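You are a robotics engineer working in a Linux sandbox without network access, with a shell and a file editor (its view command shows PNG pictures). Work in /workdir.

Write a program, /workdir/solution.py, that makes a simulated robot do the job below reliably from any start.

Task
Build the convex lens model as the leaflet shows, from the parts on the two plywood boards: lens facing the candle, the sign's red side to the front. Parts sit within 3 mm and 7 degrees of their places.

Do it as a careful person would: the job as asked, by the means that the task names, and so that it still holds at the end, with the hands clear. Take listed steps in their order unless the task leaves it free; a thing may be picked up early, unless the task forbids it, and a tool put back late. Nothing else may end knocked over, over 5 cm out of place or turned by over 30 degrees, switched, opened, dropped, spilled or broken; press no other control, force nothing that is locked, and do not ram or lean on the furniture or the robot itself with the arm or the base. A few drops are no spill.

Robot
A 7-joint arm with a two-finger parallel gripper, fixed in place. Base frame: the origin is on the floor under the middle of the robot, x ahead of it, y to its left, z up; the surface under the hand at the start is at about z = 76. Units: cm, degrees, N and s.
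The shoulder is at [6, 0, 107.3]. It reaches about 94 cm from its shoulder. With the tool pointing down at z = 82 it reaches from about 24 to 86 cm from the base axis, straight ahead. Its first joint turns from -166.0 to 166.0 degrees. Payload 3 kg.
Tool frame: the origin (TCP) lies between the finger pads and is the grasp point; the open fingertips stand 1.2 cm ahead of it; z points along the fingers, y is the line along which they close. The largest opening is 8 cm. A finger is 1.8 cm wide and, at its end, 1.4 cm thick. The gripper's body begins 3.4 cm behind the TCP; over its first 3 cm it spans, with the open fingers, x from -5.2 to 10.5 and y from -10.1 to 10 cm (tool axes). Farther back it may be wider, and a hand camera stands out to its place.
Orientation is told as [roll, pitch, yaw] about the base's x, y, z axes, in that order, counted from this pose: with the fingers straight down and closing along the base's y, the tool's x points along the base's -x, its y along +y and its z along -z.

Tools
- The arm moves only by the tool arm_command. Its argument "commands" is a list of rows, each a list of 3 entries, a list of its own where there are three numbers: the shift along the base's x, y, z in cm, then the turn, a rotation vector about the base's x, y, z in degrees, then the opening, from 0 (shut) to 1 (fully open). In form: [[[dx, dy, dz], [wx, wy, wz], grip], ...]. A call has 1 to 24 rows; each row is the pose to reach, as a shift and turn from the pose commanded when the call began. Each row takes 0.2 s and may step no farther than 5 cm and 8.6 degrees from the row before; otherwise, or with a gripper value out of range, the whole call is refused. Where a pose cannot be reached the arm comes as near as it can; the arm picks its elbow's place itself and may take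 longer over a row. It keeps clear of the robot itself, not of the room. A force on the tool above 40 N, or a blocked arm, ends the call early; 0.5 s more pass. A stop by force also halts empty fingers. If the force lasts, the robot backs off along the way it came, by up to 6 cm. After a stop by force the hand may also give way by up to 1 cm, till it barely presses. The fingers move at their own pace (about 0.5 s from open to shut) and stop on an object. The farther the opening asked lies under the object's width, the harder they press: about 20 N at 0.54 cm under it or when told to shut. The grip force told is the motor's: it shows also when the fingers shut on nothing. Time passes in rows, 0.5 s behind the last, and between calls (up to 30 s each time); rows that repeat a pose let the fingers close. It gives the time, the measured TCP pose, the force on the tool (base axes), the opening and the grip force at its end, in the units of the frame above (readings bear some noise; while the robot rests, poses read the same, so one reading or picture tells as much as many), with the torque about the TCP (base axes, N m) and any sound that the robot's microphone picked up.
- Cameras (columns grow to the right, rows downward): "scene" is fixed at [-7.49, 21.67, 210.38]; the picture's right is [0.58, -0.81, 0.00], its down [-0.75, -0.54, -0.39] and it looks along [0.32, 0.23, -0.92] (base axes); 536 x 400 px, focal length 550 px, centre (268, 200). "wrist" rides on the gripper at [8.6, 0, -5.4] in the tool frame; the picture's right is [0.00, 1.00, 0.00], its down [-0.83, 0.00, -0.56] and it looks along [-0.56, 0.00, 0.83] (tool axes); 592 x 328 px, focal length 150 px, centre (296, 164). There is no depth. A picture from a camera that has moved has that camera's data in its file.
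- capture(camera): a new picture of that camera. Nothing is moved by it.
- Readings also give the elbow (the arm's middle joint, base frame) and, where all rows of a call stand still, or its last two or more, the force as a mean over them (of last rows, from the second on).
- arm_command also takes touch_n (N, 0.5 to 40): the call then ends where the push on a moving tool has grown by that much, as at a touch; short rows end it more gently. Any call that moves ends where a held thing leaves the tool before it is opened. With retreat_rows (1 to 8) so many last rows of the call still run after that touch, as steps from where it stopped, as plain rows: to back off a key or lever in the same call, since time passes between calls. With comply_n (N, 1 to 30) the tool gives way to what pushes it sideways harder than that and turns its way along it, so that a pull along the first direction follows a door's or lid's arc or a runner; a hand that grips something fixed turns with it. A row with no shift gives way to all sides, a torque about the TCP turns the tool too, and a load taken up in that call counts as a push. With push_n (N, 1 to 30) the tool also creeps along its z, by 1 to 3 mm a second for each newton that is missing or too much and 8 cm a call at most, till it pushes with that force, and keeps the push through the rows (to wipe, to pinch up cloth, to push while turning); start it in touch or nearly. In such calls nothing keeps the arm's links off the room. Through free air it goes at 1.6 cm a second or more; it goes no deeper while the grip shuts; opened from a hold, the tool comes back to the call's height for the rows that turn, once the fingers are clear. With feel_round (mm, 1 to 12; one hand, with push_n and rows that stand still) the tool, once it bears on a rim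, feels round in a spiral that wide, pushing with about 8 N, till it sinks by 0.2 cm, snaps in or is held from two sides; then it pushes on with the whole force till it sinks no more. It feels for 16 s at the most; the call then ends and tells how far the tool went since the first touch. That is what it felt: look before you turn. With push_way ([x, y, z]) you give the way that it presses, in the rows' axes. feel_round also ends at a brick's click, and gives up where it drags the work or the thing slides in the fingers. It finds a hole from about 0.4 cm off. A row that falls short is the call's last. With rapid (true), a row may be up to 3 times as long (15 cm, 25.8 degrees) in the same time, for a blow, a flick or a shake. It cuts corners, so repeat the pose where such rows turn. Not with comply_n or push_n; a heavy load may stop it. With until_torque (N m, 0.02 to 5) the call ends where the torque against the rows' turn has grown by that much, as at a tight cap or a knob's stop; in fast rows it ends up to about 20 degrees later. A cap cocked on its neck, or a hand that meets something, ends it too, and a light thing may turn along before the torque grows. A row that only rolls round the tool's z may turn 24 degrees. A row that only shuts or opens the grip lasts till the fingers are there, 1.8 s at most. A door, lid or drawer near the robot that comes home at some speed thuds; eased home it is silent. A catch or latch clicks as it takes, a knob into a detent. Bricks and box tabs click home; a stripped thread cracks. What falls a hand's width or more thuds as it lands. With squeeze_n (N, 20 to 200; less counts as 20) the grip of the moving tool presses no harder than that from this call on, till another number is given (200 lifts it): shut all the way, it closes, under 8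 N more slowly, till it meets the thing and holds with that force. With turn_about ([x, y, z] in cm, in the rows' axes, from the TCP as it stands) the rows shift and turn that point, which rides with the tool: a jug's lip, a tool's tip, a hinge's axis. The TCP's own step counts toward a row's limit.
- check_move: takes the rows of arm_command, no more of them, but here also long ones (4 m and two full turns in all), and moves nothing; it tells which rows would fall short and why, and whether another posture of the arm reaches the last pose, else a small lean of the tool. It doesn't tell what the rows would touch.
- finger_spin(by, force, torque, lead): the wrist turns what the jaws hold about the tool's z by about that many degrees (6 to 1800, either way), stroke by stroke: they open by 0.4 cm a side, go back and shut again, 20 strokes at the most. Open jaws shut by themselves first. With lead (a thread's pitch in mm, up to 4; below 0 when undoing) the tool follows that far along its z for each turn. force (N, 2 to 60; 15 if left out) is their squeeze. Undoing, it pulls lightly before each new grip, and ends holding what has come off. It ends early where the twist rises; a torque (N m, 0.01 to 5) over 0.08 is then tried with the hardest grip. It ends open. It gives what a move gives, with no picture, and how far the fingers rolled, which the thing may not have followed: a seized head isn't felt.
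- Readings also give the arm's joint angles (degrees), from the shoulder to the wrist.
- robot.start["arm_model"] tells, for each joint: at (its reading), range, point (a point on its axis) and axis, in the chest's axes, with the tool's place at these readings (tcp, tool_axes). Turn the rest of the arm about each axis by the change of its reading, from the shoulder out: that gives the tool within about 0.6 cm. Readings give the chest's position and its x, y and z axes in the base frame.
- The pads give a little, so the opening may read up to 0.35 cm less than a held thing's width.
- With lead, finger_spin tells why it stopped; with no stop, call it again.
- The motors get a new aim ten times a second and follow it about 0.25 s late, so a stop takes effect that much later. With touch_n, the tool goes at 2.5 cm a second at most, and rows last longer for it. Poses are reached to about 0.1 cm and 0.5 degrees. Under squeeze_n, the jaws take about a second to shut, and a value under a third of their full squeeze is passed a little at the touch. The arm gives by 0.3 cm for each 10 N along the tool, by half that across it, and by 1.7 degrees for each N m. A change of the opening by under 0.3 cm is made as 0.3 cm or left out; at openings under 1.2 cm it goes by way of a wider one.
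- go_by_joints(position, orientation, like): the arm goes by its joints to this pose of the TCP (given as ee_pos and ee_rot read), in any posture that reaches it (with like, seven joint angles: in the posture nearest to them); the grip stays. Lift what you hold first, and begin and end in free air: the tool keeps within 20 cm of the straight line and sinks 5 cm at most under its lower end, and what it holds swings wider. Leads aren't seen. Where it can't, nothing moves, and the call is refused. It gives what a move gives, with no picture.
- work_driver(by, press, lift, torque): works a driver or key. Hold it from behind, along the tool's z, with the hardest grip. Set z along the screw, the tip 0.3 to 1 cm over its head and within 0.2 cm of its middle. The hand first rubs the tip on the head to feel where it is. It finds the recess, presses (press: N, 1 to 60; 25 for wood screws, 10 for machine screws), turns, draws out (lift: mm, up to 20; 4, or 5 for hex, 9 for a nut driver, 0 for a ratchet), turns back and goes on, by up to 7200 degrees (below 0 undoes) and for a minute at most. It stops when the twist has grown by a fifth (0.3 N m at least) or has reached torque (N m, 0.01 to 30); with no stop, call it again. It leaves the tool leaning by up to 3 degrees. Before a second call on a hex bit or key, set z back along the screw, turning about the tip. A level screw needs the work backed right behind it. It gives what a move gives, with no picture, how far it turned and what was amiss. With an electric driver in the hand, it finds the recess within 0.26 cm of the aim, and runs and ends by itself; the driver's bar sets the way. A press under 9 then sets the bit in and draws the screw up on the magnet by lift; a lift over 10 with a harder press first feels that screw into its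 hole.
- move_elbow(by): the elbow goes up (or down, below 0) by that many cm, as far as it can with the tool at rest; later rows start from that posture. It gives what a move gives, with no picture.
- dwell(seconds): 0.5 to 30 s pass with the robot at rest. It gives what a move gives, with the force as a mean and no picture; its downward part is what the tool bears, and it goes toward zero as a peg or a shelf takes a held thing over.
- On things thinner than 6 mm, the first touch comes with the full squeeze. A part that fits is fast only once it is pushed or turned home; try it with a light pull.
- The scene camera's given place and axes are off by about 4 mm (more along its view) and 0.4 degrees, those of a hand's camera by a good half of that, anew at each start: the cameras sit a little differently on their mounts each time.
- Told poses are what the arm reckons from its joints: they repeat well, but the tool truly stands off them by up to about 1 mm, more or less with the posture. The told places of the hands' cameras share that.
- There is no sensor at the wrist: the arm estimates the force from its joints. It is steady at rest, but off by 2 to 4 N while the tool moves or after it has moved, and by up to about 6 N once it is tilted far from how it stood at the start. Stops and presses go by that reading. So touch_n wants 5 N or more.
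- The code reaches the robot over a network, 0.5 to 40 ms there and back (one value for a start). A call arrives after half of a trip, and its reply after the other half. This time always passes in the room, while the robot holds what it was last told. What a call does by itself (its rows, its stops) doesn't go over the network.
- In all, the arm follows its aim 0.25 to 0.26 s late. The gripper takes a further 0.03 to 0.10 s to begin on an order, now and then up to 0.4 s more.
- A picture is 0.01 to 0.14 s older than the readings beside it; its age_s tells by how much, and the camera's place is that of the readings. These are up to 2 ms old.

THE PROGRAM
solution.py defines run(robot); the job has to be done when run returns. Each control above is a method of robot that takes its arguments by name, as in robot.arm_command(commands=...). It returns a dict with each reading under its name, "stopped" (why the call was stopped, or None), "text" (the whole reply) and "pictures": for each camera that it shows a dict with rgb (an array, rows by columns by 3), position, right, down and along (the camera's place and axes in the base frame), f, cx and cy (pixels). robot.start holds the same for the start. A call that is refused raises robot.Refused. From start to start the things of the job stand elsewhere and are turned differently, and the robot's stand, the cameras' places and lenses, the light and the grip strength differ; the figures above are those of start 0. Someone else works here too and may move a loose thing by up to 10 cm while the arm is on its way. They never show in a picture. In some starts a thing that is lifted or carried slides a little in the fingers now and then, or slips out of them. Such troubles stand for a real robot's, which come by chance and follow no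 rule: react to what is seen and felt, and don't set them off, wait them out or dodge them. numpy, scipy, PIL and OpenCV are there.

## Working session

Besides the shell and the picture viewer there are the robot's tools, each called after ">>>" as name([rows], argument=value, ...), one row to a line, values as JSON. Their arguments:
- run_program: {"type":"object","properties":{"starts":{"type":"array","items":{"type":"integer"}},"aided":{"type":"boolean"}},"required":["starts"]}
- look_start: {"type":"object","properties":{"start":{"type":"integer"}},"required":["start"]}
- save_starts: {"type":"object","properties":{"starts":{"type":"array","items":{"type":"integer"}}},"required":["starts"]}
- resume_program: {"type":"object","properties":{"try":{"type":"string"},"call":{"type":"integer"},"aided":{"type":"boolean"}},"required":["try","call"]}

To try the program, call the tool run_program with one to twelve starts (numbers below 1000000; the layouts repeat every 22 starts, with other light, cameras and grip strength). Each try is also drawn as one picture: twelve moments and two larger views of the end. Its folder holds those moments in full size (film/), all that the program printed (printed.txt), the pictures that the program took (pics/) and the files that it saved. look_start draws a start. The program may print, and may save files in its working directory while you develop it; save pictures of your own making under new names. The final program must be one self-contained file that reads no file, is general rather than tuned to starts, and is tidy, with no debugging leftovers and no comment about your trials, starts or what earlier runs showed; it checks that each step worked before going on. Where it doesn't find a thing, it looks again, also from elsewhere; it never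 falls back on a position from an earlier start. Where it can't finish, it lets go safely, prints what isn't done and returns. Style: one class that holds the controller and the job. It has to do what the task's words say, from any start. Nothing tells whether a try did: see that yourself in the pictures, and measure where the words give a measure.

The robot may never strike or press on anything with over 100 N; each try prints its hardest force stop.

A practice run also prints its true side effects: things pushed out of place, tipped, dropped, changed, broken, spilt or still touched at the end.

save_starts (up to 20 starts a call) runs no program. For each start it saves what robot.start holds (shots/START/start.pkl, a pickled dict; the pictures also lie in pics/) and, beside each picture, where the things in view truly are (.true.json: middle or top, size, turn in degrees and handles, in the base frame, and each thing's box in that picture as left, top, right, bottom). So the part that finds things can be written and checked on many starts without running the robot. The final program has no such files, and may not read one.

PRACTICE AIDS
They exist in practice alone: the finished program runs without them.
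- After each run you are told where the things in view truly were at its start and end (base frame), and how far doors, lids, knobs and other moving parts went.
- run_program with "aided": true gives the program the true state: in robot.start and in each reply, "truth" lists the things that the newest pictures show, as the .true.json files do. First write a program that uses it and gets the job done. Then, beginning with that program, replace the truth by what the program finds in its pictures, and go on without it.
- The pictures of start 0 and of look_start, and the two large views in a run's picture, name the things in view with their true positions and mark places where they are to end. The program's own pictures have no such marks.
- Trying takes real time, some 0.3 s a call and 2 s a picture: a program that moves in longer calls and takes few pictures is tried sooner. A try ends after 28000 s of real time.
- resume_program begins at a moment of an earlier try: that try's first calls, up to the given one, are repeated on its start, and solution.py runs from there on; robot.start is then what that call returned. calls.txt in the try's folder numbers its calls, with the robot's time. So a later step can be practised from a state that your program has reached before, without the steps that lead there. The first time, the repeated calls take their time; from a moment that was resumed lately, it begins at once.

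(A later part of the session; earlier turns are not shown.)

```bash
cd /workdir && cat src/a_math.py src/b_const.py src/b_shapes.py
```

```text
"""Builds the convex lens model: finds the parts with the hand camera, then sets them in the leaflet's order.

Poses are 4 x 4 matrices, often stacked; lengths are in cm and angles in degrees.
"""
from itertools import product
from types import SimpleNamespace

import cv2
import numpy as np
from scipy.spatial.transform import Rotation

X, Y, Z = np.eye(3)
CUBE = np.array(list(product((-1, 1), repeat=3)))


def unit(v):
    return v / (np.linalg.norm(v, axis=-1, keepdims=True) + 1e-12)


def dot(a, b):
    return (a * b).sum(-1)


def frame(axes=np.eye(3), origin=np.zeros(3)):
    axes, origin = np.asarray(axes, float), np.asarray(origin, float)
    pose = np.zeros(np.broadcast_shapes(axes.shape[:-2], origin.shape[:-1]) + (4, 4))
    pose[..., :3, :3], pose[..., :3, 3], pose[..., 3, 3] = axes, origin, 1
    return pose


def shift(x, y=None, z=None):
    return frame(origin=x if y is None else np.stack(np.broadcast_arrays(x, y, z), -1))


def turn(axis, angle=1.0):
    vector = np.asarray(angle, float)[..., None] * axis
    axes = Rotation.from_rotvec(vector.reshape(-1, 3), degrees=True).as_matrix()
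    return frame(axes.reshape(vector.shape + (3,)))


def invert(pose):
    axes = np.swapaxes(pose[..., :3, :3], -1, -2)
    return frame(axes, -(axes @ pose[..., :3, 3:])[..., 0])


def carry(pose, points):
    return np.asarray(points) @ np.swapaxes(pose[..., :3, :3], -1, -2) + pose[..., None, :3, 3]


def chain(*stacks):
    """Every product of one pose from each stack."""
    poses = np.eye(4)[None]
    for stack in stacks:
        poses = (poses[:, None] @ np.reshape(stack, (-1, 4, 4))).reshape(-1, 4, 4)
    return poses


def turn_between(a, b):
    """The rotation vector, in the outer frame's axes, that takes pose a to pose b."""
    return Rotation.from_matrix(b[..., :3, :3] @ np.swapaxes(a[..., :3, :3], -1, -2)).as_rotvec(degrees=True)


def angle_between(a, b):
    return np.degrees(np.arccos(np.clip(dot(unit(a), unit(b)), -1, 1)))


def heading(pose):
    return np.degrees(np.arctan2(pose[..., 1, 0], pose[..., 0, 0]))


def box(xs, ys, zs, pose=np.eye(4)):
    """A box is its pose, with its half sizes in the bottom row."""
    spans = np.array([xs, ys, zs], float)
    solid = pose @ shift(spans.mean(1))
    solid[3, :3] = np.abs(spans[:, 1] - spans[:, 0]) / 2
    return solid


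def prism(radius, zs):
    """An eight-sided prism round a circle, as four boxes."""
    return [box((-radius, radius), (-.42 * radius, .42 * radius), zs, turn(Z, a)) for a in (0, 45, 90, 135)]


def carry_boxes(pose, boxes):
    moved = pose[..., None, :, :] @ frame(boxes[..., :3, :3], boxes[..., :3, 3])
    moved[..., 3, :3] = boxes[..., 3, :3]
    return moved


def box_gaps(movers, fixed, limit):
    """The gap, up to limit, between each of the movers and the nearest fixed box; overlaps are negative."""
    a = movers.reshape(-1, 4, 4)
    gaps, radius = np.full(len(a), float(limit)), np.linalg.norm(a[:, 3, :3], axis=1)
    one, two = [1, 2, 0], [2, 0, 1]
    for b in fixed:
        t, hb = (a[:, :3, 3] - b[:3, 3]) @ b[:3, :3], b[3, :3]
        near = np.flatnonzero(np.linalg.norm(np.maximum(np.abs(t) - hb, 0), axis=1) < radius + limit)
        if not len(near):
            continue
        t, ha, r = t[near], a[near, 3, :3], b[:3, :3].T @ a[near, :3, :3]
        q = np.abs(r)
        faces = np.maximum(np.abs(t) - hb - dot(q, ha[:, None]),
                           np.abs((t[:, :, None] * r).sum(1)) - ha - hb @ q).max(1)
        span = (hb[one, None] * q[:, two] + hb[two, None] * q[:, one]
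                + ha[:, None, one] * q[:, :, two] + ha[:, None, two] * q[:, :, one])
        apart = np.abs(t[:, two, None] * r[:, one] - t[:, one, None] * r[:, two]) - span
        crossed = np.where(q < .995, apart / np.sqrt(np.maximum(1 - q * q, 1e-3)), -np.inf).max((1, 2))
        gaps[near] = np.minimum(gaps[near], np.maximum(faces, crossed))
    return gaps.reshape(movers.shape[:-2])


def hidden(eye, points, boxes, slack=.25):
    """Whether one of the boxes stands between the eye and each point."""
    blocked = np.zeros(points.shape[:-1], bool)
    sight = np.linalg.norm(points - eye, axis=-1)
    for b in boxes:
        start, ray = (eye - b[:3, 3]) @ b[:3, :3], (points - eye) @ b[:3, :3] + 1e-9
        low, high = (-b[3, :3] - start) / ray, (b[3, :3] - start) / ray
        enter, leave = np.minimum(low, high).max(-1), np.maximum(low, high).min(-1)
        blocked |= (enter < leave) & (leave > 0) & (enter < 1 - slack / sight)
    return blocked


# The hand, in the tool's frame, and the wrist
DOWN = turn(Y, 180)
MAX_OPENING, FINGERTIP = 8.0, 1.2
HAND_LENGTH, WRIST_OFFSET, FOREARM_CRANK = 20.7, 8.8, 12.1
FINGER_MARGIN, BODY_MARGIN = .1, .25
FINGERS = np.array([box((-half, half), (side * near, side * far), zs) for side in (-1, 1) for half, near, far, zs in
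                    [(.9, 0, 1.45, (-.6, 1.2)), (1.0, .6, 2.1, (-1.5, -.6)), (1.05, 1.0, 2.65, (-3.4, -1.5))]])
HAND = np.array([box((-2.2, 2.2), (-10.2, 10.2), (-5.2, -3.4)), box((-3.1, 3.1), (-10.4, 10.4), (-10.3, -5.2)),
                 box((-5.2, -2.5), (-1.9, 1.9), (-10, -4.7)), box((3, 8.2), (-1, 1), (-10, -6.6)),
                 box((-1.3, 1.3), (-1.4, 1.4), (-1.3, 1.3), shift(8.9, 0, -6.35) @ turn(Y, -34)),
                 box((-8.8, 4.6), (-4.6, 4.6), (-16, -10.3))])
WRIST = np.array([box((-4.8, 13.3), (-5.5, 5.5), (-7.5, 5.5))])
FOREARM = np.array([box((-28, 5.2), (-12, 12), (-5.5, 5.5))])
HEADROOM = 10.0
STANDOFF = 4.0
SPARE_OPENING = 1.2


# What a camera can see of a thing is a list of marks: spots of one colour and bits of edge.
DARK, WOOD, CARD, GREEN, YELLOW, RED, WHITE, CORNER, OUTLINE, DARK_INSIDE, BRIGHT_INSIDE = range(11)
POINT, TANGENT, FACE, NEXT_FACE, KIND, SIZE = slice(0, 3), slice(3, 6), slice(6, 9), slice(9, 12), 12, 13


def marks(point, tangent, face, next_face, kind, size):
    vectors = np.hstack(np.broadcast_arrays(np.reshape(point, (-1, 3)), tangent, face, next_face))
    return np.column_stack([vectors, np.full(len(vectors), kind), np.full(len(vectors), size)])


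def carry_marks(pose, rows):
    turned = (rows[:, :12].reshape(-1, 4, 3) @ pose[:3, :3].T).reshape(-1, 12)
    turned[:, POINT] += pose[:3, 3]
    return np.column_stack([turned, rows[:, 12:]])


def edges(rows):
    return rows[rows[:, KIND] > WHITE]


def spaced(low, high, step):
    count = max(round(abs(high - low) / step), 1)
    return low + (high - low) * (np.arange(count) + .5) / count, abs(high - low) / count


def stroke(a, b, face, next_face, kind, step):
    way = np.subtract(b, a)
    along, size = spaced(0, np.linalg.norm(way), step)
    return marks(a + along[:, None] * unit(way), unit(way), face, next_face, kind, size)


def paint(xs, ys, z, colour, step):
    (x, dx), (y, dy) = spaced(*xs, step), spaced(*ys, step)
    return marks(list(product(x, y, [z])), X, Z, Z, colour, dx * dy)


def patch(xs, ys, z, colour, step):
    """A rectangle that is darker or brighter than the face round it."""
    corners = [(xs[0], ys[0], z), (xs[1], ys[0], z), (xs[1], ys[1], z), (xs[0], ys[1], z)]
    kind = DARK_INSIDE if colour == DARK else BRIGHT_INSIDE
    return np.vstack([stroke(corners[i - 1], corners[i], Z, Z, kind, step) for i in range(4)]
                     + [paint(xs, ys, z, colour, 2 * step)])


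def cuboid(half, colour, step, bevel=0.0, kind=CORNER):
    rows = []
    for i in range(3):
        axes, (a, b, c) = np.roll(np.eye(3), i, 0), np.roll(half, -i)
        u, v, w = axes.T
        for side in (-1, 1):
            rows.append(carry_marks(frame(axes * side), paint((-a, a), (-b, b), c, colour, 1.6 * step)))
            for other in (-1, 1):
                corner = side * (a - bevel) * u + other * (b - bevel) * v
                rows.append(stroke(corner - (c - bevel) * w, corner + (c - bevel) * w, side * u, other * v, kind, step))
    return np.vstack(rows)


def revolve(rows, count):
    return np.vstack([carry_marks(pose, rows) for pose in turn(Z, np.arange(count) * 360 / count)])


def ring(radius, z, face, next_face, kind, step):
    count = int(np.clip(2 * np.pi * radius / step, 12, 48))
    return revolve(marks((radius, 0, z), Y, face, next_face, kind, 2 * np.pi * radius / count), count)


def disc(radii, z, face, colour, step):
    places, width = spaced(*radii, 1.6 * step)
    rows = np.vstack([ring(r, z, face, face, colour, 1.6 * step) for r in places])
    rows[:, SIZE] *= width
    return rows


def wall(radii, zs, colour, step):
    """The side of a cylinder or cone: its colour, and the lines along it that may form its outline."""
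    a, b = np.array([radii[0], 0, zs[0]]), np.array([radii[1], 0, zs[1]])
    face = unit(np.cross(Y, b - a))
    left, right = turn(Z, [-7.5, 7.5])[:, :3, :3] @ face
    spots = stroke(a, b, face, face, colour, 2 * step)
    spots[:, SIZE] *= np.pi * sum(radii) / 16
    return np.vstack([revolve(stroke(a, b, left, right, OUTLINE, step), 24), revolve(spots, 16)])


def drum(radii, zs, colour, step):
    side = unit(np.array([zs[1] - zs[0], 0, radii[0] - radii[1]]))
    return np.vstack([wall(radii, zs, colour, step), ring(radii[0], zs[0], -Z, side, CORNER, step),
                      ring(radii[1], zs[1], Z, side, CORNER, step)])


def recolour(rows, face, colour):
    rows[(rows[:, KIND] <= WHITE) & (rows[:, FACE] @ face > .9), KIND] = colour
    return rows


def without(rows, xs, ys, zs):
    spans = np.array([xs, ys, zs])
    return rows[((rows[:, POINT] < spans[:, 0]) | (rows[:, POINT] > spans[:, 1])).any(1)]


# The things, each in its own frame. The base and the boards have theirs in the middle of their tops.
BOTH_WAYS, ALL_ROUND = turn(Z, [0, 180]), turn(Z, np.arange(0, 360, 15.))


def shape(rows, boxes, corners=None, twins=np.eye(4), stances=np.eye(4)):
    """Twins are the turns that leave a thing looking the same; stances are the ways it can rest."""
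    boxes = np.array(boxes)
    if corners is None:
        corners = carry(boxes[0], CUBE * boxes[0][3, :3])
    return SimpleNamespace(marks=np.vstack(rows), boxes=boxes, corners=corners, twins=chain(twins),
                           stances=chain(stances), size=np.ptp(corners, axis=0).max())


def rims(*circles):
    return carry(turn(Z, np.arange(0, 360, 22.5)), [(r, 0, z) for r, z in circles]).reshape(-1, 3)


def slab(half):
    return box(*((-h, h) for h in half))


def base_shape():
    plate = without(carry_marks(shift(0, 0, -1.2), cuboid((18.5, 6.25, 1.2), DARK, 1.0)), (-3.5, 2.5), (-3, 3), (-1, 1))
    middle = shift(-.52, 0, 0)
    boss = np.vstack([drum((2.9, 2.72), (0, 1.15), CARD, .5), disc((0, 2.72), 1.15, Z, CARD, .5)])
    pockets = [patch((-16.26, -13.74), (2.14, 4.66), 0, DARK, .25),
               patch((-16.26, -13.74), (-4.66, -2.14), 0, DARK, .25),
               patch((2, 11.2), (-5.2, -4.8), 0, DARK, .4),
               carry_marks(shift(14, 0, 0), ring(1.68, 0, Z, Z, DARK_INSIDE, .3))]
    lines = [patch((-13.05, -4.5), (-.09, .09), 0, WHITE, .5), patch((3.45, 11.83), (-.09, .09), 0, WHITE, .5),
             patch((-.61, -.43), (3.8, 5.84), 0, WHITE, .3), patch((-.61, -.43), (-5.84, -3.8), 0, WHITE, .3)]
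    return shape([plate, carry_marks(middle, boss), *pockets, *lines],
                 [box((-18.5, 18.5), (-6.25, 6.25), (-2.4, 0)), *carry_boxes(middle, np.array(prism(2.9, (0, 1.15))))])


def block_shape():
    bar = without(cuboid((1.2, 1.2, 1.6), CARD, .25, .04), (-.25, .25), (-2, 2), (0, 2))
    slot = patch((-.205, .205), (-1.2, 1.2), 1.6, DARK, .25)
    for end in ((1.19, 2), (-2, -1.19)):
        slot = without(slot, (-1, 1), end, (0, 2))
    notch = without(patch((-.205, .205), (0, 1.6), 1.2, DARK, .25), (-.2, .2), (1.59, 2), (0, 2))
    return shape([bar, slot] + [carry_marks(way @ turn(X, 90), notch) for way in BOTH_WAYS], [slab((1.2, 1.2, 1.6))],
                 twins=BOTH_WAYS, stances=[np.eye(4), turn(X, 90), turn(Y, 90), turn(X, 180)])


def screen_shape():
    return shape([cuboid((5.5, .13, 5.75), WHITE, .5, kind=OUTLINE)], [slab((5.5, .15, 5.75))],
                 twins=chain(BOTH_WAYS, turn(Y, [0, 180])), stances=turn(X, [0, 90]))


def sign_shape():
    return shape([recolour(cuboid((4.5, .15, 2.5), CARD, .4), -Y, RED)], [slab((4.5, .15, 2.5))],
                 stances=turn(X, [0, 90, -90]))


def cup_shape():
    slope = np.array([.993, 0, .116])
    slit = patch((-2.15, 2.15), (-.34, .34), 7.05, DARK, .2)
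    slit[slit[:, KIND] == DARK, SIZE] *= 6
    rows = [wall((3.32, 2.5), (.5, 7.6), WHITE, .6), ring(3.48, .12, -Z, slope, CORNER, .5),
            ring(2.5, 7.6, Z, slope, CORNER, .35),
            without(disc((0, 2.4), 7.05, Z, WHITE, .5), (-3, 3), (-.5, .5), (0, 9)), slit]
    boxes = prism(3.5, (0, 1)) + prism(3.25, (1, 3.3)) + prism(3.0, (3.3, 5.5)) + prism(2.75, (5.5, 7.6))
    return shape(rows, boxes, rims((3.5, 0), (2.5, 7.6)), BOTH_WAYS,
                 [np.eye(4), *chain(turn(Y, 97), turn(Z, [0, 45, 90, 135]))])


def lens_shape():
    return shape([ring(2.5, 0, Z, -Z, CORNER, .35)], prism(2.5, (-.4, .4)), rims((2.5, 0), (.1, .4), (.1, -.4)),
                 chain(ALL_ROUND, turn(X, [0, 180])), turn(Y, [90, 0]))


def cap_shape():
    rows = [drum((1.6, 1.6), (-.9, .9), GREEN, .25), disc((0, 1.6), -.9, -Z, GREEN, .3),
            disc((.85, 1.4), .9, Z, WHITE, .25), ring(1.43, .9, Z, Z, BRIGHT_INSIDE, .25),
            ring(.82, .9, Z, Z, DARK_INSIDE, .25)]
    return shape(rows, prism(1.6, (-.9, .9)), rims((1.6, -.9), (1.6, .9)), ALL_ROUND, turn(Y, [0, 90, 180]))


def candle_shape():
    wick = box((-.1, .1), (-.1, .1), (3.6, 4.4))
    return shape([drum((.65, .65), (-3.6, 3.05), YELLOW, .3), drum((.65, .22), (3.05, 3.6), YELLOW, .3)],
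                 prism(.65, (-3.6, 3.6)) + [wick], rims((.65, -3.6), (.65, 3.05)), ALL_ROUND, turn(Y, [0, 90]))


def board_shape(name, *features):
    """A plywood board, which is told from the other by the parts that stand in it."""
    rows = [carry_marks(shift(0, 0, -.8), cuboid((9.5, 9, .8), WOOD, 1.0)), *features]
    for part, seat in STORED.items():
        if seat.support == name:
            standing = without(carry_marks(seat.place, SHAPES[part].marks), (-20, 20), (-20, 20), (-5, 0))
            standing[:, SIZE] *= np.where(standing[:, KIND] == YELLOW, 5, 1)
            rows.append(standing[standing[:, KIND] != WHITE])
    return shape(rows, [box((-9.5, 9.5), (-9, 9), (-1.6, 0))])


def leaflet_shape():
    sheet = turn(X, 60)
    rows = [without(paint((-21, 21), (0, 29.7), 0, WHITE, 3), (0, 20), (0, 9), (-1, 1)),
            patch((1, 19.2), (1.4, 7.6), 0, DARK, .7)]
    rows += [stroke((u, 0, 0), (u, 29.7, 0), Z, -Z, CORNER, 1.5) for u in (-21, 21)]
    rows += [stroke((-21, 29.7, 0), (21, 29.7, 0), Z, -Z, CORNER, 1.5)]
    rows += [stroke((-20, v, 0), (20, v, 0), Z, Z, CORNER, 2) for v in (.7, 9.4, 18.2, 26.9)]
    rows += [stroke((u, 9.4, 0), (u, 26.9, 0), Z, Z, CORNER, 2) for u in (-10.1, 0, 10.1)]
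    return shape([carry_marks(sheet, np.vstack(rows))],
                 [box((-15, 15), (-1.8, 20), (-2.3, 0)), box((-21.5, 21.5), (-.5, 30.5), (-3, .5), sheet)])


def make_seat(support, place, depth=1.2, fall=0.0):
    """A slot or hole: what it is in, a part's pose in it, how deep the part is put in and how far it then falls."""
    return SimpleNamespace(support=support, place=place, depth=depth, fall=fall)


def fan(most):
    return np.arange(-most, most + 1, 10)


def make_grips(name, sides, slants, depths):
    """Tool poses in a part's frame, with their costs: a row of slants for each side and each depth of grip."""
    sides, poses, costs = chain(sides), [], []
    for side, depth in product(sides, depths):
        poses.extend(side @ turn(Y, slants) @ shift(0, 0, depth) @ DOWN)
        costs.extend(np.abs(slants) / 120 + (np.abs(side - sides[0])[:3, 3].sum() + depth - depths[0]) / 7)
    poses = np.array(poses)
    room = box_gaps(carry_boxes(poses, HAND), SHAPES[name].boxes, 1).min(-1)
    closings = chain(SHAPES[name].twins, sides, BOTH_WAYS)[:, :3, 1]
    return SimpleNamespace(poses=poses, costs=np.where(room > .3, costs, np.inf),
                           rows=np.arange(len(poses)) // len(slants),
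                           closings=np.unique(np.round(closings, 6) + 0, axis=0))


FIXTURES = ["base", "screen board", "lens board", "leaflet"]
SUPPORTS = ["screen board", "lens board", "base"]
# The parts in the leaflet's order, those that lie about freely, and those that stand in other parts
PARTS = ["first block", "second block", "screen", "cup", "lens", "cap", "candle", "sign"]
LOOSE = ["first block", "second block", "cup", "cap"]
PLATES = ["screen", "sign"]
HOLDERS = {"screen": ["first block", "second block"], "lens": ["cup"], "candle": ["cap"]}
# Where parts are kept on their boards, where they go on the base, and where they can be left to be gripped anew
STORED = {"screen": make_seat("screen board", shift(0, 6, 4.55)),
          "sign": make_seat("screen board", shift(0, .5, 1.3)),
          "lens": make_seat("lens board", shift(-4, -4.3, 1.3) @ turn(Y, 90)),
          "candle": make_seat("lens board", shift(5, -5, 2.4))}
TARGETS = {"first block": make_seat("base", shift(-15, 3.4, .7), .9),
           "second block": make_seat("base", shift(-15, -3.4, .7), .9),
           "screen": make_seat("base", shift(-15, 0, 6.4) @ turn(Z, 90), 1.6),
           "cup": make_seat("base", shift(-.52, 0, 0) @ turn(Z, 90), 1.15),
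           "lens": make_seat("base", shift(-.52, 0, 8.3) @ turn(Y, 90), 1.3),
           "cap": make_seat("base", shift(14, 0, .3), .6),
           "candle": make_seat("base", shift(14, 0, 3.3), 1.5),
           "sign": make_seat("base", shift(6.6, -5, 1.4), 1.1)}
SPARE_SEATS = {name: [seat] for name, seat in STORED.items()}
SPARE_SEATS["lens"] = [make_seat("lens board", STORED["lens"].place, .8, .4)]
SPARE_SEATS["sign"] = [make_seat("screen board", shift(0, 6, 1.3) @ way) for way in BOTH_WAYS]
# Flat spots where a part can be set down
SPOTS = {"base": [(-8.5, -3), (-8.5, 3), (7, 2.5), (7, -1.5)], "screen board": [(-5.5, -5.5), (0, -5.5), (5.5, -5.5)],
         "lens board": [(-5, 4), (0, 3), (5, 4), (.5, -4)]}

SHAPES = {"base": base_shape(), "leaflet": leaflet_shape(), "block": block_shape(), "screen": screen_shape(),
          "cup": cup_shape(), "lens": lens_shape(), "cap": cap_shape(), "candle": candle_shape(), "sign": sign_shape()}
SHAPES["screen board"] = board_shape("screen board")
SHAPES["lens board"] = board_shape("lens board", patch((-4.4, -3.6), (-6.33, -2.27), 0, DARK, .3))
GRIPS = {"block": make_grips("block", [np.eye(4), turn(Z, 90), turn(X, 90)], fan(180), (.85, 1.1, 1.3)),
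         "screen": make_grips("screen", shift([0, -2.3, 2.3, -4.5, 4.5], 0, [[3], [3.8], [4.6], [5.2]]), fan(60), [0]),
         "sign": make_grips("sign", chain(shift([0, -1.5, 1.5, -3, 3], 0, [[.4], [.9], [1.4], [1.9]]), BOTH_WAYS),
                            fan(50), [0]),
         "cup": make_grips("cup", shift(0, 0, 7) @ turn(Z, np.arange(0, 180, 15)), fan(90), [0]),
         "lens": make_grips("lens", turn(X, 90), [0, -5, 5], (.8, 1.1)),
         "cap": make_grips("cap", np.eye(4), fan(130), (.6, 1.1, 1.35)),
         "candle": make_grips("candle", shift(0, 0, 1.5), fan(60), (0, .7, 1.15))}
```

```bash
cd /workdir && cat src/b_views.py src/b_x.py src/c_arm.py src/d_look.py
```

```text
# Each colour's range of hue, chroma and lightness, from the logarithms of white-balanced channels
COLOUR_RANGES = np.array([[(-999, 999), (-1, .2), (-9, -.8)], [(11, 42), (.12, .45), (-1.3, 9)],
                          [(24, 55), (.2, .8), (-1.5, 9)], [(-85, -15), (.25, 9), (-9, 9)],
                          [(0, 19), (.38, 9), (-1.2, 9)], [(62, 115), (.4, 9), (-9, 9)],
                          [(-999, 999), (-1, .16), (-.75, 9)]], np.float32)
COLOUR_SOFTNESS = np.array([3, .05, .15], np.float32)
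DIRECTIONS = 8
# How much it tells to find a mark of each kind where it is expected
WORTH = np.array([1, .7, .5, 1, 1, 1, .1, 1, 1, 1.6, 1.3])
SHARE = np.array([1, 1, 1, 1, 1, 1, 1, 2, 4, 1, 1])


def colour_maps(rgb):
    """For each colour, a map that runs from -1 where the picture clearly hasn't it to 1 where it has."""
    level = np.log(cv2.GaussianBlur(rgb, (0, 0), .7) + 8)
    sample = level[::3, ::3].reshape(-1, 3)
    sample = sample[sample.mean(1) >= np.median(sample.mean(1))]
    tints, cast = sample - sample.mean(1, keepdims=True), np.zeros(3, np.float32)
    for reach in (.25, .12, .08, .05):
        near = np.linalg.norm(tints - cast, axis=1) < reach
        cast = np.median(tints[near], 0) if near.any() else cast
    level -= cast + np.median(sample.mean(1))
    red, yellow = level[..., 0] - level[..., 1], level[..., 1] - level[..., 2]
    values = np.stack([np.degrees(np.arctan2(red, yellow)), np.hypot(red, yellow), level.mean(-1)], -1)
    return np.stack([np.clip((np.minimum(values - span[:, 0], span[:, 1] - values) / COLOUR_SOFTNESS).min(-1), -1, 1)
                     for span in COLOUR_RANGES])


def compress(rgb):
    """Levels in which edges in the shade count as much as edges in the light."""
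    return 60 * np.log(np.maximum(rgb, 0) + 40)


def edge_maps(image):
    """For each direction, a map of the distance to the nearest edge that runs that way; and the least clear slope."""
    smooth = cv2.GaussianBlur(image, (0, 0), .8)
    dx, dy = cv2.Sobel(smooth, -1, 1, 0) / 8, cv2.Sobel(smooth, -1, 0, 1) / 8
    across = np.arctan2(2 * dot(dx, dy), dot(dx, dx) - dot(dy, dy)) / 2
    slope = np.sqrt(((dx * np.cos(across)[..., None] + dy * np.sin(across)[..., None]) ** 2).mean(-1))
    least = max(3 * float(np.median(slope)), 1.6)
    lines = cv2.Canny(*((40 * slope * f(across)).astype(np.int16) for f in (np.cos, np.sin)),
                      40 * least, 60 * least, L2gradient=True) > 0
    maps = []
    for angle in np.arange(DIRECTIONS) * np.pi / DIRECTIONS:
        fitting = lines & (np.abs(np.sin(across - angle)) > np.cos(np.radians(24)))
        maps.append(cv2.distanceTransform((~fitting).astype(np.uint8), cv2.DIST_L2, 3))
    return np.stack(maps), least


def make_view(shot, hand=None):
    """A picture, made ready for fitting. A hand camera's picture comes with boxes round the hand."""
    rgb = np.asarray(shot["rgb"], np.float32)
    distances, least = edge_maps(compress(rgb))
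    return SimpleNamespace(told=frame(np.stack([shot["right"], shot["down"], shot["along"]], -1), shot["position"]),
                           focal=shot["f"], centre=np.array([shot["cx"], shot["cy"]], float), image=rgb,
                           colours=colour_maps(rgb), distances=distances, least=least, hand=hand)


def project(view, points):
    """The pixels of points that are given in the camera's frame."""
    return view.centre + view.focal * points[..., :2] / np.maximum(points[..., 2:], .1)


def depth_map(view, boxes):
    """How far ahead the nearest box is, for every second pixel. The boxes are given in the camera's frame."""
    height, width = view.image.shape[:2]
    pixels = np.stack(np.meshgrid(np.arange(1, width + 1, 2), np.arange(1, height + 1, 2)), -1)
    rays = np.dstack([(pixels - view.centre) / view.focal, np.ones(pixels.shape[:2])]).astype(np.float32)
    depth = np.full(rays.shape[:2], 1e3, np.float32)
    for b in boxes:
        corners = carry(b, CUBE * b[3, :3])
        if corners[:, 2].max() < .5:
            continue
        part = np.s_[:, :]
        if corners[:, 2].min() > .5:
            spots = np.clip(project(view, corners) / 2, 0, width).astype(int)
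            part = np.s_[spots[:, 1].min():spots[:, 1].max() + 1, spots[:, 0].min():spots[:, 0].max() + 1]
        start, ways = -b[:3, 3] @ b[:3, :3], rays[part] @ b[:3, :3] + 1e-9
        low, high = (-b[3, :3] - start) / ways, (b[3, :3] - start) / ways
        enter, leave = np.minimum(low, high).max(-1), np.maximum(low, high).min(-1)
        depth[part] = np.where((enter < leave) & (enter > 0), np.minimum(depth[part], enter), depth[part])
    return depth


def in_sight(view, depth, poses, rows):
    """The marks that a camera sees of a thing at each of these poses, which are given in the camera's frame."""
    eyes = invert(poses)[:, :3, 3]
    span = np.linalg.norm(eyes, axis=1, keepdims=True)
    front, next_front = ((eyes @ rows[:, face].T - dot(rows[:, POINT], rows[:, face])) / span
                         for face in (FACE, NEXT_FACE))
    flat = rows[:, KIND] > OUTLINE
    which, mark = np.nonzero(np.where(rows[:, KIND] == OUTLINE, front * next_front < 0,
                                      np.maximum(front, next_front) > np.where(flat, .15, 0)))
    axes = poses[which, :3, :3]
    points = np.einsum("nij,nj->ni", axes, rows[mark, POINT]) + poses[which, :3, 3]
    pixels = project(view, points)
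    inside = (points[:, 2] > 1.5) & (pixels > 3).all(1) & (pixels < np.array(view.image.shape[1::-1]) - 3).all(1)
    cells = np.where(inside[:, None], pixels / 2, 0).astype(int)
    seen = inside & (points[:, 2] * .985 - .2 < depth[cells[:, 1], cells[:, 0]])
    points, which, mark = points[seen], which[seen], mark[seen]
    tangents = np.einsum("nij,nj->ni", axes[seen], rows[mark, TANGENT])
    along = tangents[:, :2] - points[:, :2] * tangents[:, 2:] / points[:, 2:]
    return SimpleNamespace(which=which, mark=mark, points=points, pixels=pixels[seen], along=along,
                           facing=front[which, mark])


def evidence(view, depth, poses, rows, slack):
    """How much the picture speaks for each pose, and how much it could at best."""
    s = in_sight(view, depth, poses, rows)
    kind, (u, v) = rows[s.mark, KIND].astype(int), s.pixels.astype(int).T
    spot = kind <= WHITE
    direction = np.round(np.arctan2(s.along[:, 1], s.along[:, 0]) / np.pi * DIRECTIONS).astype(int) % DIRECTIONS
    miss = view.distances[direction, v, u] / (1.3 + slack * view.focal / s.points[:, 2])
    votes = np.where(spot, view.colours[np.minimum(kind, WHITE), v, u], np.maximum(1 - .8 * miss ** 2, -.6))
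    spots, lines = (max(rows[part, SIZE].sum(), 1e-6) for part in (rows[:, KIND] <= WHITE, rows[:, KIND] > WHITE))
    weights = rows[s.mark, SIZE] * np.where(spot, 3 * s.facing / spots,
                                            2 * np.minimum(np.linalg.norm(s.along, axis=1), 1) / lines)
    worth = WORTH[kind]
    votes = np.where(spot, np.minimum(votes * np.maximum(worth, 1), worth), votes * worth)
    return np.array([np.bincount(s.which, weights * w, len(poses)) for w in (votes, worth)])


def edge_errors(view, depth, pose, rows, reach):
    """For each edge mark: how many pixels it lies off the picture's edge, and how that changes as the thing moves."""
    rows = edges(rows)
    s = in_sight(view, depth, pose[None], rows)
    if not len(s.mark):
        return np.zeros(0), np.zeros((0, 6)), np.zeros(0)
    along = unit(s.along)
    across = along[:, ::-1] * (1, -1)
    reach = np.minimum(1.5 + reach * view.focal / s.points[:, 2], 12)
    steps = np.arange(-14, 14.1, .25)
    profile = 0
    for side in (-.8, 0, .8):
        at = (s.pixels[:, None] + steps[:, None] * across[:, None] + side * along[:, None] - .5).astype(np.float32)
        profile = profile + cv2.remap(view.image, at[..., 0], at[..., 1], cv2.INTER_CUBIC) / 3
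    levels, steps = np.stack([profile, compress(profile)]), steps[4:-4]
    change, kind = (levels[:, :, 6:] - levels[:, :, :-6]) / 1.5, rows[s.mark, KIND, None]
    slope, clarity = np.where(kind > OUTLINE, change.mean(-1) * np.where(kind == BRIGHT_INSIDE, 1, -1),
                              np.sqrt((change ** 2).mean(-1)))
    before, here, after, clarity = slope[:, :-2], slope[:, 1:-1], slope[:, 2:], clarity[:, 1:-1]
    appeal = ((here >= before) & (here > after) & (clarity > view.least) & (np.abs(steps) < reach[:, None])) * (
        np.sqrt(np.abs(clarity)) * np.exp(-(steps / reach[:, None]) ** 2))
    pick = np.arange(len(appeal)), appeal.argmax(1)
    offset = steps[pick[1]] + .125 * (before[pick] - after[pick]) / (before[pick] - 2 * here[pick] + after[pick] - 1e-9)
    pull = np.column_stack([across, -dot(across, s.points[:, :2]) / s.points[:, 2]]) * view.focal / s.points[:, 2:]
    length = rows[s.mark, SIZE] * np.linalg.norm(s.along, axis=1) * view.focal / s.points[:, 2]
    weights = (appeal[pick] > 0) * np.clip(clarity[pick] / (4 * view.least), 0, 1) * np.minimum(length / 4, 1)
    scale = reach / 4
    return (np.where(weights > 0, offset, 0), np.hstack([pull, np.radians(np.cross(s.points, pull))]),
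            weights / (scale ** 2 + np.where(weights > 0, offset, 0) ** 2))


# How far a pose may be corrected from pictures: shifts along x, y and z, then turns about them
MOUNT_PLAY = np.array([.25, .25, .45, .3, .3, .3])
RESTING_PLAY = np.array([2, 2, .08, .15, .15, 20])
LEANING_PLAY = np.array([2, 2, .4, 15, 15, 20])
SUPPORT_PLAY = np.array([.3, .3, .08, .15, .15, .6])
LEVEL_PLAY = np.array([.15, .15, .04, .15, .15, 2])
PROPPED_PLAY = np.array([.15, .15, .04, 1.5, 1.5, 1.5])
SLOT_PLAY = np.array([.25, .25, .01, 2, 2, 2.5])
POCKET_PLAY = np.array([.25, .25, .01, .1, .1, 2.5])
HOLDER_PLAY = np.array([.12, .12, .01, .1, .1, 2])
HELD_PLAY = np.array([.04, .15, .03, 1, .4, 1.5])
EDGE_TRUST = .15
# The share of a thing's marks that the pictures must bear out
SURE, FAINT = .3, .22
LEAST_SEEN = {"lens": .1, "screen": .1, "leaflet": .17}
LEAST_SEEN_SEATED = {"block": .2, "sign": .45}
OVERVIEW_HEIGHT = 33.5

# Planning: the cost of a further grip, and by how many slants a part may be set down askew
REGRIP = 2.0
TIPPING = {"block": 2, "cap": 3}
ELBOW_ROOM = 14
LEAST_CAMERA_HEIGHT = 3.5

# Handling: forces in N. The paper cup is held at an opening a little under its width.
SQUEEZE, PRESS = 20, 8
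CUP_WIDTH, CUP_OPENING = 5.4, 4.95
# A carried part may slide down in the fingers by SAG, so it is brought no nearer to its place than HOVER at speed.
SAG, HOVER, OVERSHOOT = 1.8, 4.5, .2
WEDGING = 2.3
# Where a part is tried round its place: along the pads, then along the line on which they close
NUDGES = [(0, 0), (0, 0), (.08, 0), (-.08, 0), (0, .06), (0, -.06), (.16, 0), (-.16, 0), (0, .12), (0, -.12)]
WELL_SEATED, WELL_CENTRED = .2, .14
MOST_FAILURES, MOST_STEPS = 12, 120


class LensModelBuilder:
    """The controller and the job."""

    def __init__(self, robot):
        self.robot = robot
        self.reading = robot.start
        self.aim = self.tool()
        self.opening = MAX_OPENING
        joints = np.array(robot.start["arm_model"]["point"]) + robot.start["chest position"]
        self.shoulder = joints[1]
        self.upper_arm = np.linalg.norm(joints[3] - joints[1])
        self.forearm = np.linalg.norm(joints[4] - joints[3])
        self.mount = invert(self.tool()) @ self.camera_pose(robot.start["pictures"]["wrist"])
        self.mount_error = np.eye(4)
        self.table = 76.0
        self.headroom = HEADROOM
        self.things = {}
        for name in FIXTURES + PARTS:
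            kind = name if name in SHAPES else "block"
            self.things[name] = SimpleNamespace(name=name, kind=kind, shape=SHAPES[kind], pose=None,
                                                seat=None, done=False, failures=0)
        self.base = self.things["base"]
        self.held = None
        self.in_hand = self.gripped = self.destination = None
        self.felt = self.checked = False
        self.random = np.random.default_rng(0)

    # ------------------------------------------------------------------ the arm and the room it moves in

    def tool(self):
        axes = Rotation.from_euler("xyz", self.reading["ee_rot"], degrees=True).as_matrix()
        return frame(axes, self.reading["ee_pos"]) @ DOWN

    def wrist(self, places, pointing):
        """With the elbow up: the wrist's place, the forearm's axis and the way from the wrist to the last joint."""
        last = places - HAND_LENGTH * pointing
        axis = unit((last - self.shoulder) * (1, 1, 0)) + .3 * Z
        for _ in range(8):
            offset = unit(axis - dot(axis, pointing)[..., None] * pointing)
            arm = last - WRIST_OFFSET * offset - self.shoulder
            reach = np.linalg.norm(arm, axis=-1)
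            corner = (reach ** 2 + self.forearm ** 2 - self.upper_arm ** 2) / (2 * reach * self.forearm)
            pitch = np.arcsin(arm[..., 2] / reach) - np.arccos(np.clip(corner, -1, 1)) - np.radians(FOREARM_CRANK)
            axis = unit(arm * (1, 1, 0)) * np.cos(pitch)[..., None] + np.sin(pitch)[..., None] * Z
        return arm + self.shoulder, axis, offset

    def posture(self, poses):
        """How the arm stands at these tool poses, and the strain of it: infinite where it shouldn't go."""
        pointing = poses[..., :3, 2]
        place, axis, offset = self.wrist(poses[..., :3, 3], pointing)
        reach = np.linalg.norm(place - self.shoulder, axis=-1)
        bend = angle_between(axis, pointing)
        twist = np.degrees(np.arctan2(dot(offset, poses[..., :3, 1]), -dot(offset, poses[..., :3, 0])))
        twist = (twist + 225) % 360 - 225
        hinge = np.cross(pointing, offset)
        roll = angle_between(hinge, np.cross(axis, Z))
        strain = (np.maximum(reach - 68.5, 0) / 2.5 + 30 * np.maximum(reach - 71.2, 0) + np.maximum(22 - bend, 0) / 12
                  + np.maximum(np.abs(twist + 45) - 120, 0) / 30 + np.maximum(roll - 60, 0) / 40)
        fine = (reach < 71.6) & (reach > 28) & (bend > 9) & (np.abs(twist + 45) < 148) & (roll < 100)
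        return SimpleNamespace(strain=np.where(fine, strain, np.inf), twist=twist,
                               link=frame(np.stack([offset, hinge, pointing], -1), place),
                               forearm=frame(np.stack([axis, hinge, np.cross(axis, hinge)], -1), place))

    @staticmethod
    def hand_boxes(opening):
        """The fingers' boxes, then the hand's, in the tool's frame."""
        boxes = np.tile(np.concatenate([FINGERS, HAND]), np.shape(opening) + (1, 1, 1))
        boxes[..., :len(FINGERS), 1, 3] += np.sign(FINGERS[:, 1, 3]) * np.asarray(opening)[..., None] / 2
        return boxes

    def obstacles(self, without=()):
        """Boxes round all that is known to stand on the table, and the table."""
        boxes = [box((-200, 200), (-200, 200), (self.table - 20, self.table + self.headroom))[None]]
        for thing in self.things.values():
            if thing.pose is not None and thing is not self.held and all(thing is not t for t in without):
                boxes.append(carry_boxes(thing.pose, thing.shape.boxes))
        return np.concatenate(boxes)

    def clearance(self, poses, opening, obstacles, limit=2.0):
        """The least gap between the obstacles and the fingers, hand and wrist, less each one's margin."""
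        arm = self.posture(poses)
        hand = self.hand_boxes(opening)
        boxes = np.concatenate([carry_boxes(poses, hand), carry_boxes(arm.link, WRIST),
                                carry_boxes(arm.forearm, FOREARM)], -3)
        margins = np.where(np.arange(boxes.shape[-3]) < len(FINGERS), FINGER_MARGIN, BODY_MARGIN)
        return np.minimum((box_gaps(boxes, obstacles, limit + BODY_MARGIN) - margins).min(-1), limit)

    @staticmethod
    def line(a, b, step=1.0, degrees=4.0):
        """Poses from a (left out) to b, the TCP going straight."""
        way, vector = b[:3, 3] - a[:3, 3], turn_between(a, b)
        count = int(max(np.linalg.norm(way) / step, np.linalg.norm(vector) / degrees)) + 1
        s = np.arange(1, count + 1) / count
        return frame(turn(vector, s)[:, :3, :3] @ a[:3, :3], a[:3, 3] + s[:, None] * way)

    def sweep(self, a, b):
        """Poses from a (left out) to b, going round the shoulder, with the last joint turning evenly."""
        ends = np.stack([a, b])
        arms = ends[:, :3, 3] - self.shoulder
        bearings = np.degrees(np.arctan2(arms[:, 1], arms[:, 0]))
        local = turn(Z, -bearings) @ shift(-self.shoulder) @ ends
        twists = self.posture(ends).twist
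        count = int(max(np.linalg.norm(arms[1] - arms[0]) / 1.2, np.ptp(twists) / 3.5, np.ptp(bearings) / 2,
                        angle_between(a[:3, 2], b[:3, 2]) / 3.5)) + 1
        s = np.arange(1, count + 1) / count
        mixed = (shift(self.shoulder) @ turn(Z, np.interp(s, (0, 1), bearings))
                 @ (local[0] + s[:, None, None] * (local[1] - local[0])))
        places, pointing = mixed[:, :3, 3], unit(mixed[:, :3, 2])
        offset = self.wrist(places, pointing)[2]
        axes = np.stack([-offset, np.cross(offset, pointing), pointing], -1)
        return frame(axes, places) @ turn(Z, np.interp(s, (0, 1), twists))

    def route(self, start, goal):
        """A clear way between two tool poses: direct, else over the top, drawn in toward the robot if need be."""
        obstacles = self.obstacles()

        def room(poses):
            gaps = self.clearance(poses, self.opening, obstacles)
            if self.held is not None:
                load = carry_boxes(shift(0, 0, [[0], [-SAG]]) @ poses @ self.in_hand, self.held.shape.boxes)
                gaps = np.minimum(gaps, box_gaps(load, obstacles, 2.0).min((0, -1)))
            return gaps

        def raised(pose, height, inward, upright):
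            back = unit((self.shoulder - pose[:3, 3]) * (1, 1, 0))
            lean = np.cross(pose[:3, 2], -Z)
            axes = turn(unit(lean), upright * angle_between(pose[:3, 2], -Z)) @ pose
            return frame(axes[:3, :3], pose[:3, 3] + inward * back + max(height - pose[2, 3], 0) * Z)

        ends = np.stack([start, goal])
        at_ends, best = room(ends), (-np.inf, None)
        top = ends[:, 2, 3].max()
        heights = [top, top + 3] + [h for h in self.table + np.array([13, 18, 24, 32]) if h > top + 4]
        for way in [None] + sorted(product(heights, (0, 4, 9, 18), (0, 1)), key=lambda w: w[0] + w[1] + 6 * w[2]):
            if way is None:
                path = self.sweep(start, goal)
            else:
                a, b = raised(start, *way), raised(goal, *way)
                path = np.concatenate([self.line(start, a), self.sweep(a, b), self.line(b, goal)])
            gone = (np.linalg.norm(path[:, None, :3, 3] - ends[:, :3, 3], axis=-1)
                    + .15 * np.linalg.norm([turn_between(end, path) for end in ends], axis=-1).T)
            if np.isinf(self.posture(path).strain[gone[:, 0] > 4]).any():
                continue
            spare = (room(path) - np.minimum((at_ends - .1 + .15 * gone).min(1), 1.2)).min()
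            if spare >= 0:
                return path
            best = max(best, (spare, path), key=lambda b: b[0])
        return best[1] if best[0] > -.5 else None

    def command(self, path, hold=0, **options):
        """Sends poses to the arm, in as many calls as it takes. Tells why it stopped early, if it did."""
        path = np.concatenate([path] + [path[-1:]] * hold)
        opening = self.opening if self.held is None else CUP_OPENING * (self.held.kind == "cup")
        grip = float(min(opening / MAX_OPENING, 1))
        for first in range(0, len(path), 24):
            poses = path[first:first + 24]
            rows = [[way.tolist(), vector.tolist(), grip]
                    for way, vector in zip(poses[:, :3, 3] - self.aim[:3, 3], turn_between(self.aim, poses))]
            self.reading = self.robot.arm_command(commands=rows, **options)
            trouble = self.reading["stopped"] or ("out of reach" if "out of reach" in self.reading["text"] else None)
            self.aim = self.tool() if trouble else poses[-1]
            if trouble:
                return trouble
        return None

    def follow(self, path):
        """Moves through free air along a finely sampled path."""
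        rows, last = [], self.aim
        for here, beyond in zip(path, path[1:]):
            if (np.linalg.norm(beyond[:3, 3] - last[:3, 3]) > 3.5 or np.linalg.norm(turn_between(last, beyond)) > 8
                    or angle_between(here[:3, 3] - last[:3, 3], beyond[:3, 3] - here[:3, 3]) > 30):
                rows.extend(self.line(last, here, 4.5, 8.3))
                last = here
        rows.extend(self.line(last, path[-1], 4.5, 8.3))
        trouble = self.command(np.array(rows), hold=3)
        if trouble:
            raise RuntimeError(f"the arm stopped on its way: {trouble}")
        # The arm's own aim isn't told; the readings scatter round it.
        now = self.tool()
        self.aim = frame((turn(turn_between(self.aim, now), .2) @ self.aim)[:3, :3],
                         .8 * self.aim[:3, 3] + .2 * now[:3, 3])

    def travel(self, goal):
        path = self.route(self.aim, goal)
        if path is None:
            raise RuntimeError("no clear way was found")
        self.follow(path)
        if abs(self.reading["joint angles"][2]) > 22:
            self.reading = self.robot.move_elbow(by=12)

    def creep(self, goal, step=.4, force=10):
        """Moves straight and slowly. Tells why it stopped early, if it did."""
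        return self.command(self.line(self.aim, goal, step, 2), hold=2, touch_n=force)

    def settle(self, goal):
        """Creeps to a pose and corrects what the arm falls short of it."""
        aim = goal
        for _ in range(3):
            if self.creep(aim):
                return
            miss = goal[:3, 3] - self.tool()[:3, 3]
            if np.linalg.norm(miss[:2]) < .035:
                return
            aim = shift(.8 * miss) @ aim

    def draw_back(self):
        self.creep(self.aim @ shift(0, 0, -STANDOFF))

    @staticmethod
    def camera_pose(shot):
        return frame(np.stack([shot["right"], shot["down"], shot["along"]], -1), shot["position"])

    # ------------------------------------------------------------------ looking

    def viewpoint(self, target, distance, wanted=None, avoid=(), subject=None):
        """A clear, reachable tool pose that shows the target, from the wanted side or from none seen before."""
        out = unit((target - self.shoulder) * (1, 1, 0))
        turns = chain(turn(np.cross(out, Z), [0, 15, 30]), turn(Z, np.arange(0, 360, 15.)),
                      turn(Y, [-20, 0, 15, 30]), DOWN)
        spots = np.array(list(product((-.55, 0, .55), (-.55, -.25, 0), (1,))))
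        poses = np.repeat(turns, len(spots), 0)
        spots = np.tile(spots, (len(turns), 1))
        sides = -unit((poses[:, :3, :3] @ self.mount[:3, :3] @ spots[..., None])[..., 0])
        poses[:, :3, 3] = target + distance * sides - poses[:, :3, :3] @ self.mount[:3, 3]
        arm = self.posture(poses)
        cost = (arm.strain + .4 * np.abs(spots[:, 0]) + .4 * np.abs(spots[:, 1] + .25)
                + angle_between(poses[:, :3, 2], -Z) / 60 + np.abs(arm.twist - self.posture(self.aim).twist) / 300)
        if wanted is not None:
            cost += angle_between(sides, wanted) / 15
        else:
            cost += np.abs(angle_between(sides, Z) - 33) / 20
        for side in avoid:
            cost += np.maximum(55 - angle_between(sides, side), 0) / 15
        order = np.argsort(cost)[:min(np.isfinite(cost).sum(), 900)]
        order = order[self.clearance(poses[order], self.opening, self.obstacles()) > 1.0]
        around = target + np.array([(0, 0, 0), (1, 0, 0), (-1, 0, 0), (0, 1, 0), (0, -1, 0)])
        eyes = (target + distance * sides[order])[:, None]
        screened = hidden(eyes, around + 0 * eyes, self.obstacles([subject])[1:], 1.0).mean(-1)
        for i in order[np.argsort(cost[order] + 5 * screened)[:12]]:
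            if self.route(self.aim, poses[i]) is not None:
                return poses[i]
        return None

    def view(self, shot):
        return make_view(shot, carry_boxes(self.tool(), self.hand_boxes(self.reading["width"])[:8]))

    def look(self):
        return self.view(self.robot.capture(camera="wrist")["pictures"]["wrist"])

    def look_at(self, target, distance, wanted=None, earlier=(), subject=None):
        """Takes a picture of a place: from the wanted side, else from another side than the earlier ones."""
        avoid = [view.told[:3, 3] - target for view in earlier]
        for farther in (1, 1.25, 1.6, 2.2):
            pose = self.viewpoint(target, distance * farther, wanted, avoid, subject)
            if pose is not None:
                self.travel(pose)
                break
        return self.look()

    def look_down(self, place, bearing):
        """Takes a picture from high above a place, or as near to that as the arm gets."""
        for share in (1, .85, .7, .55):
            spot = self.shoulder + share * (place - self.shoulder)
            pose = shift(spot[0], spot[1], self.table + OVERVIEW_HEIGHT) @ turn(Z, bearing) @ DOWN
            if np.isfinite(self.posture(pose).strain):
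                self.travel(pose)
                break
        return self.look()
```

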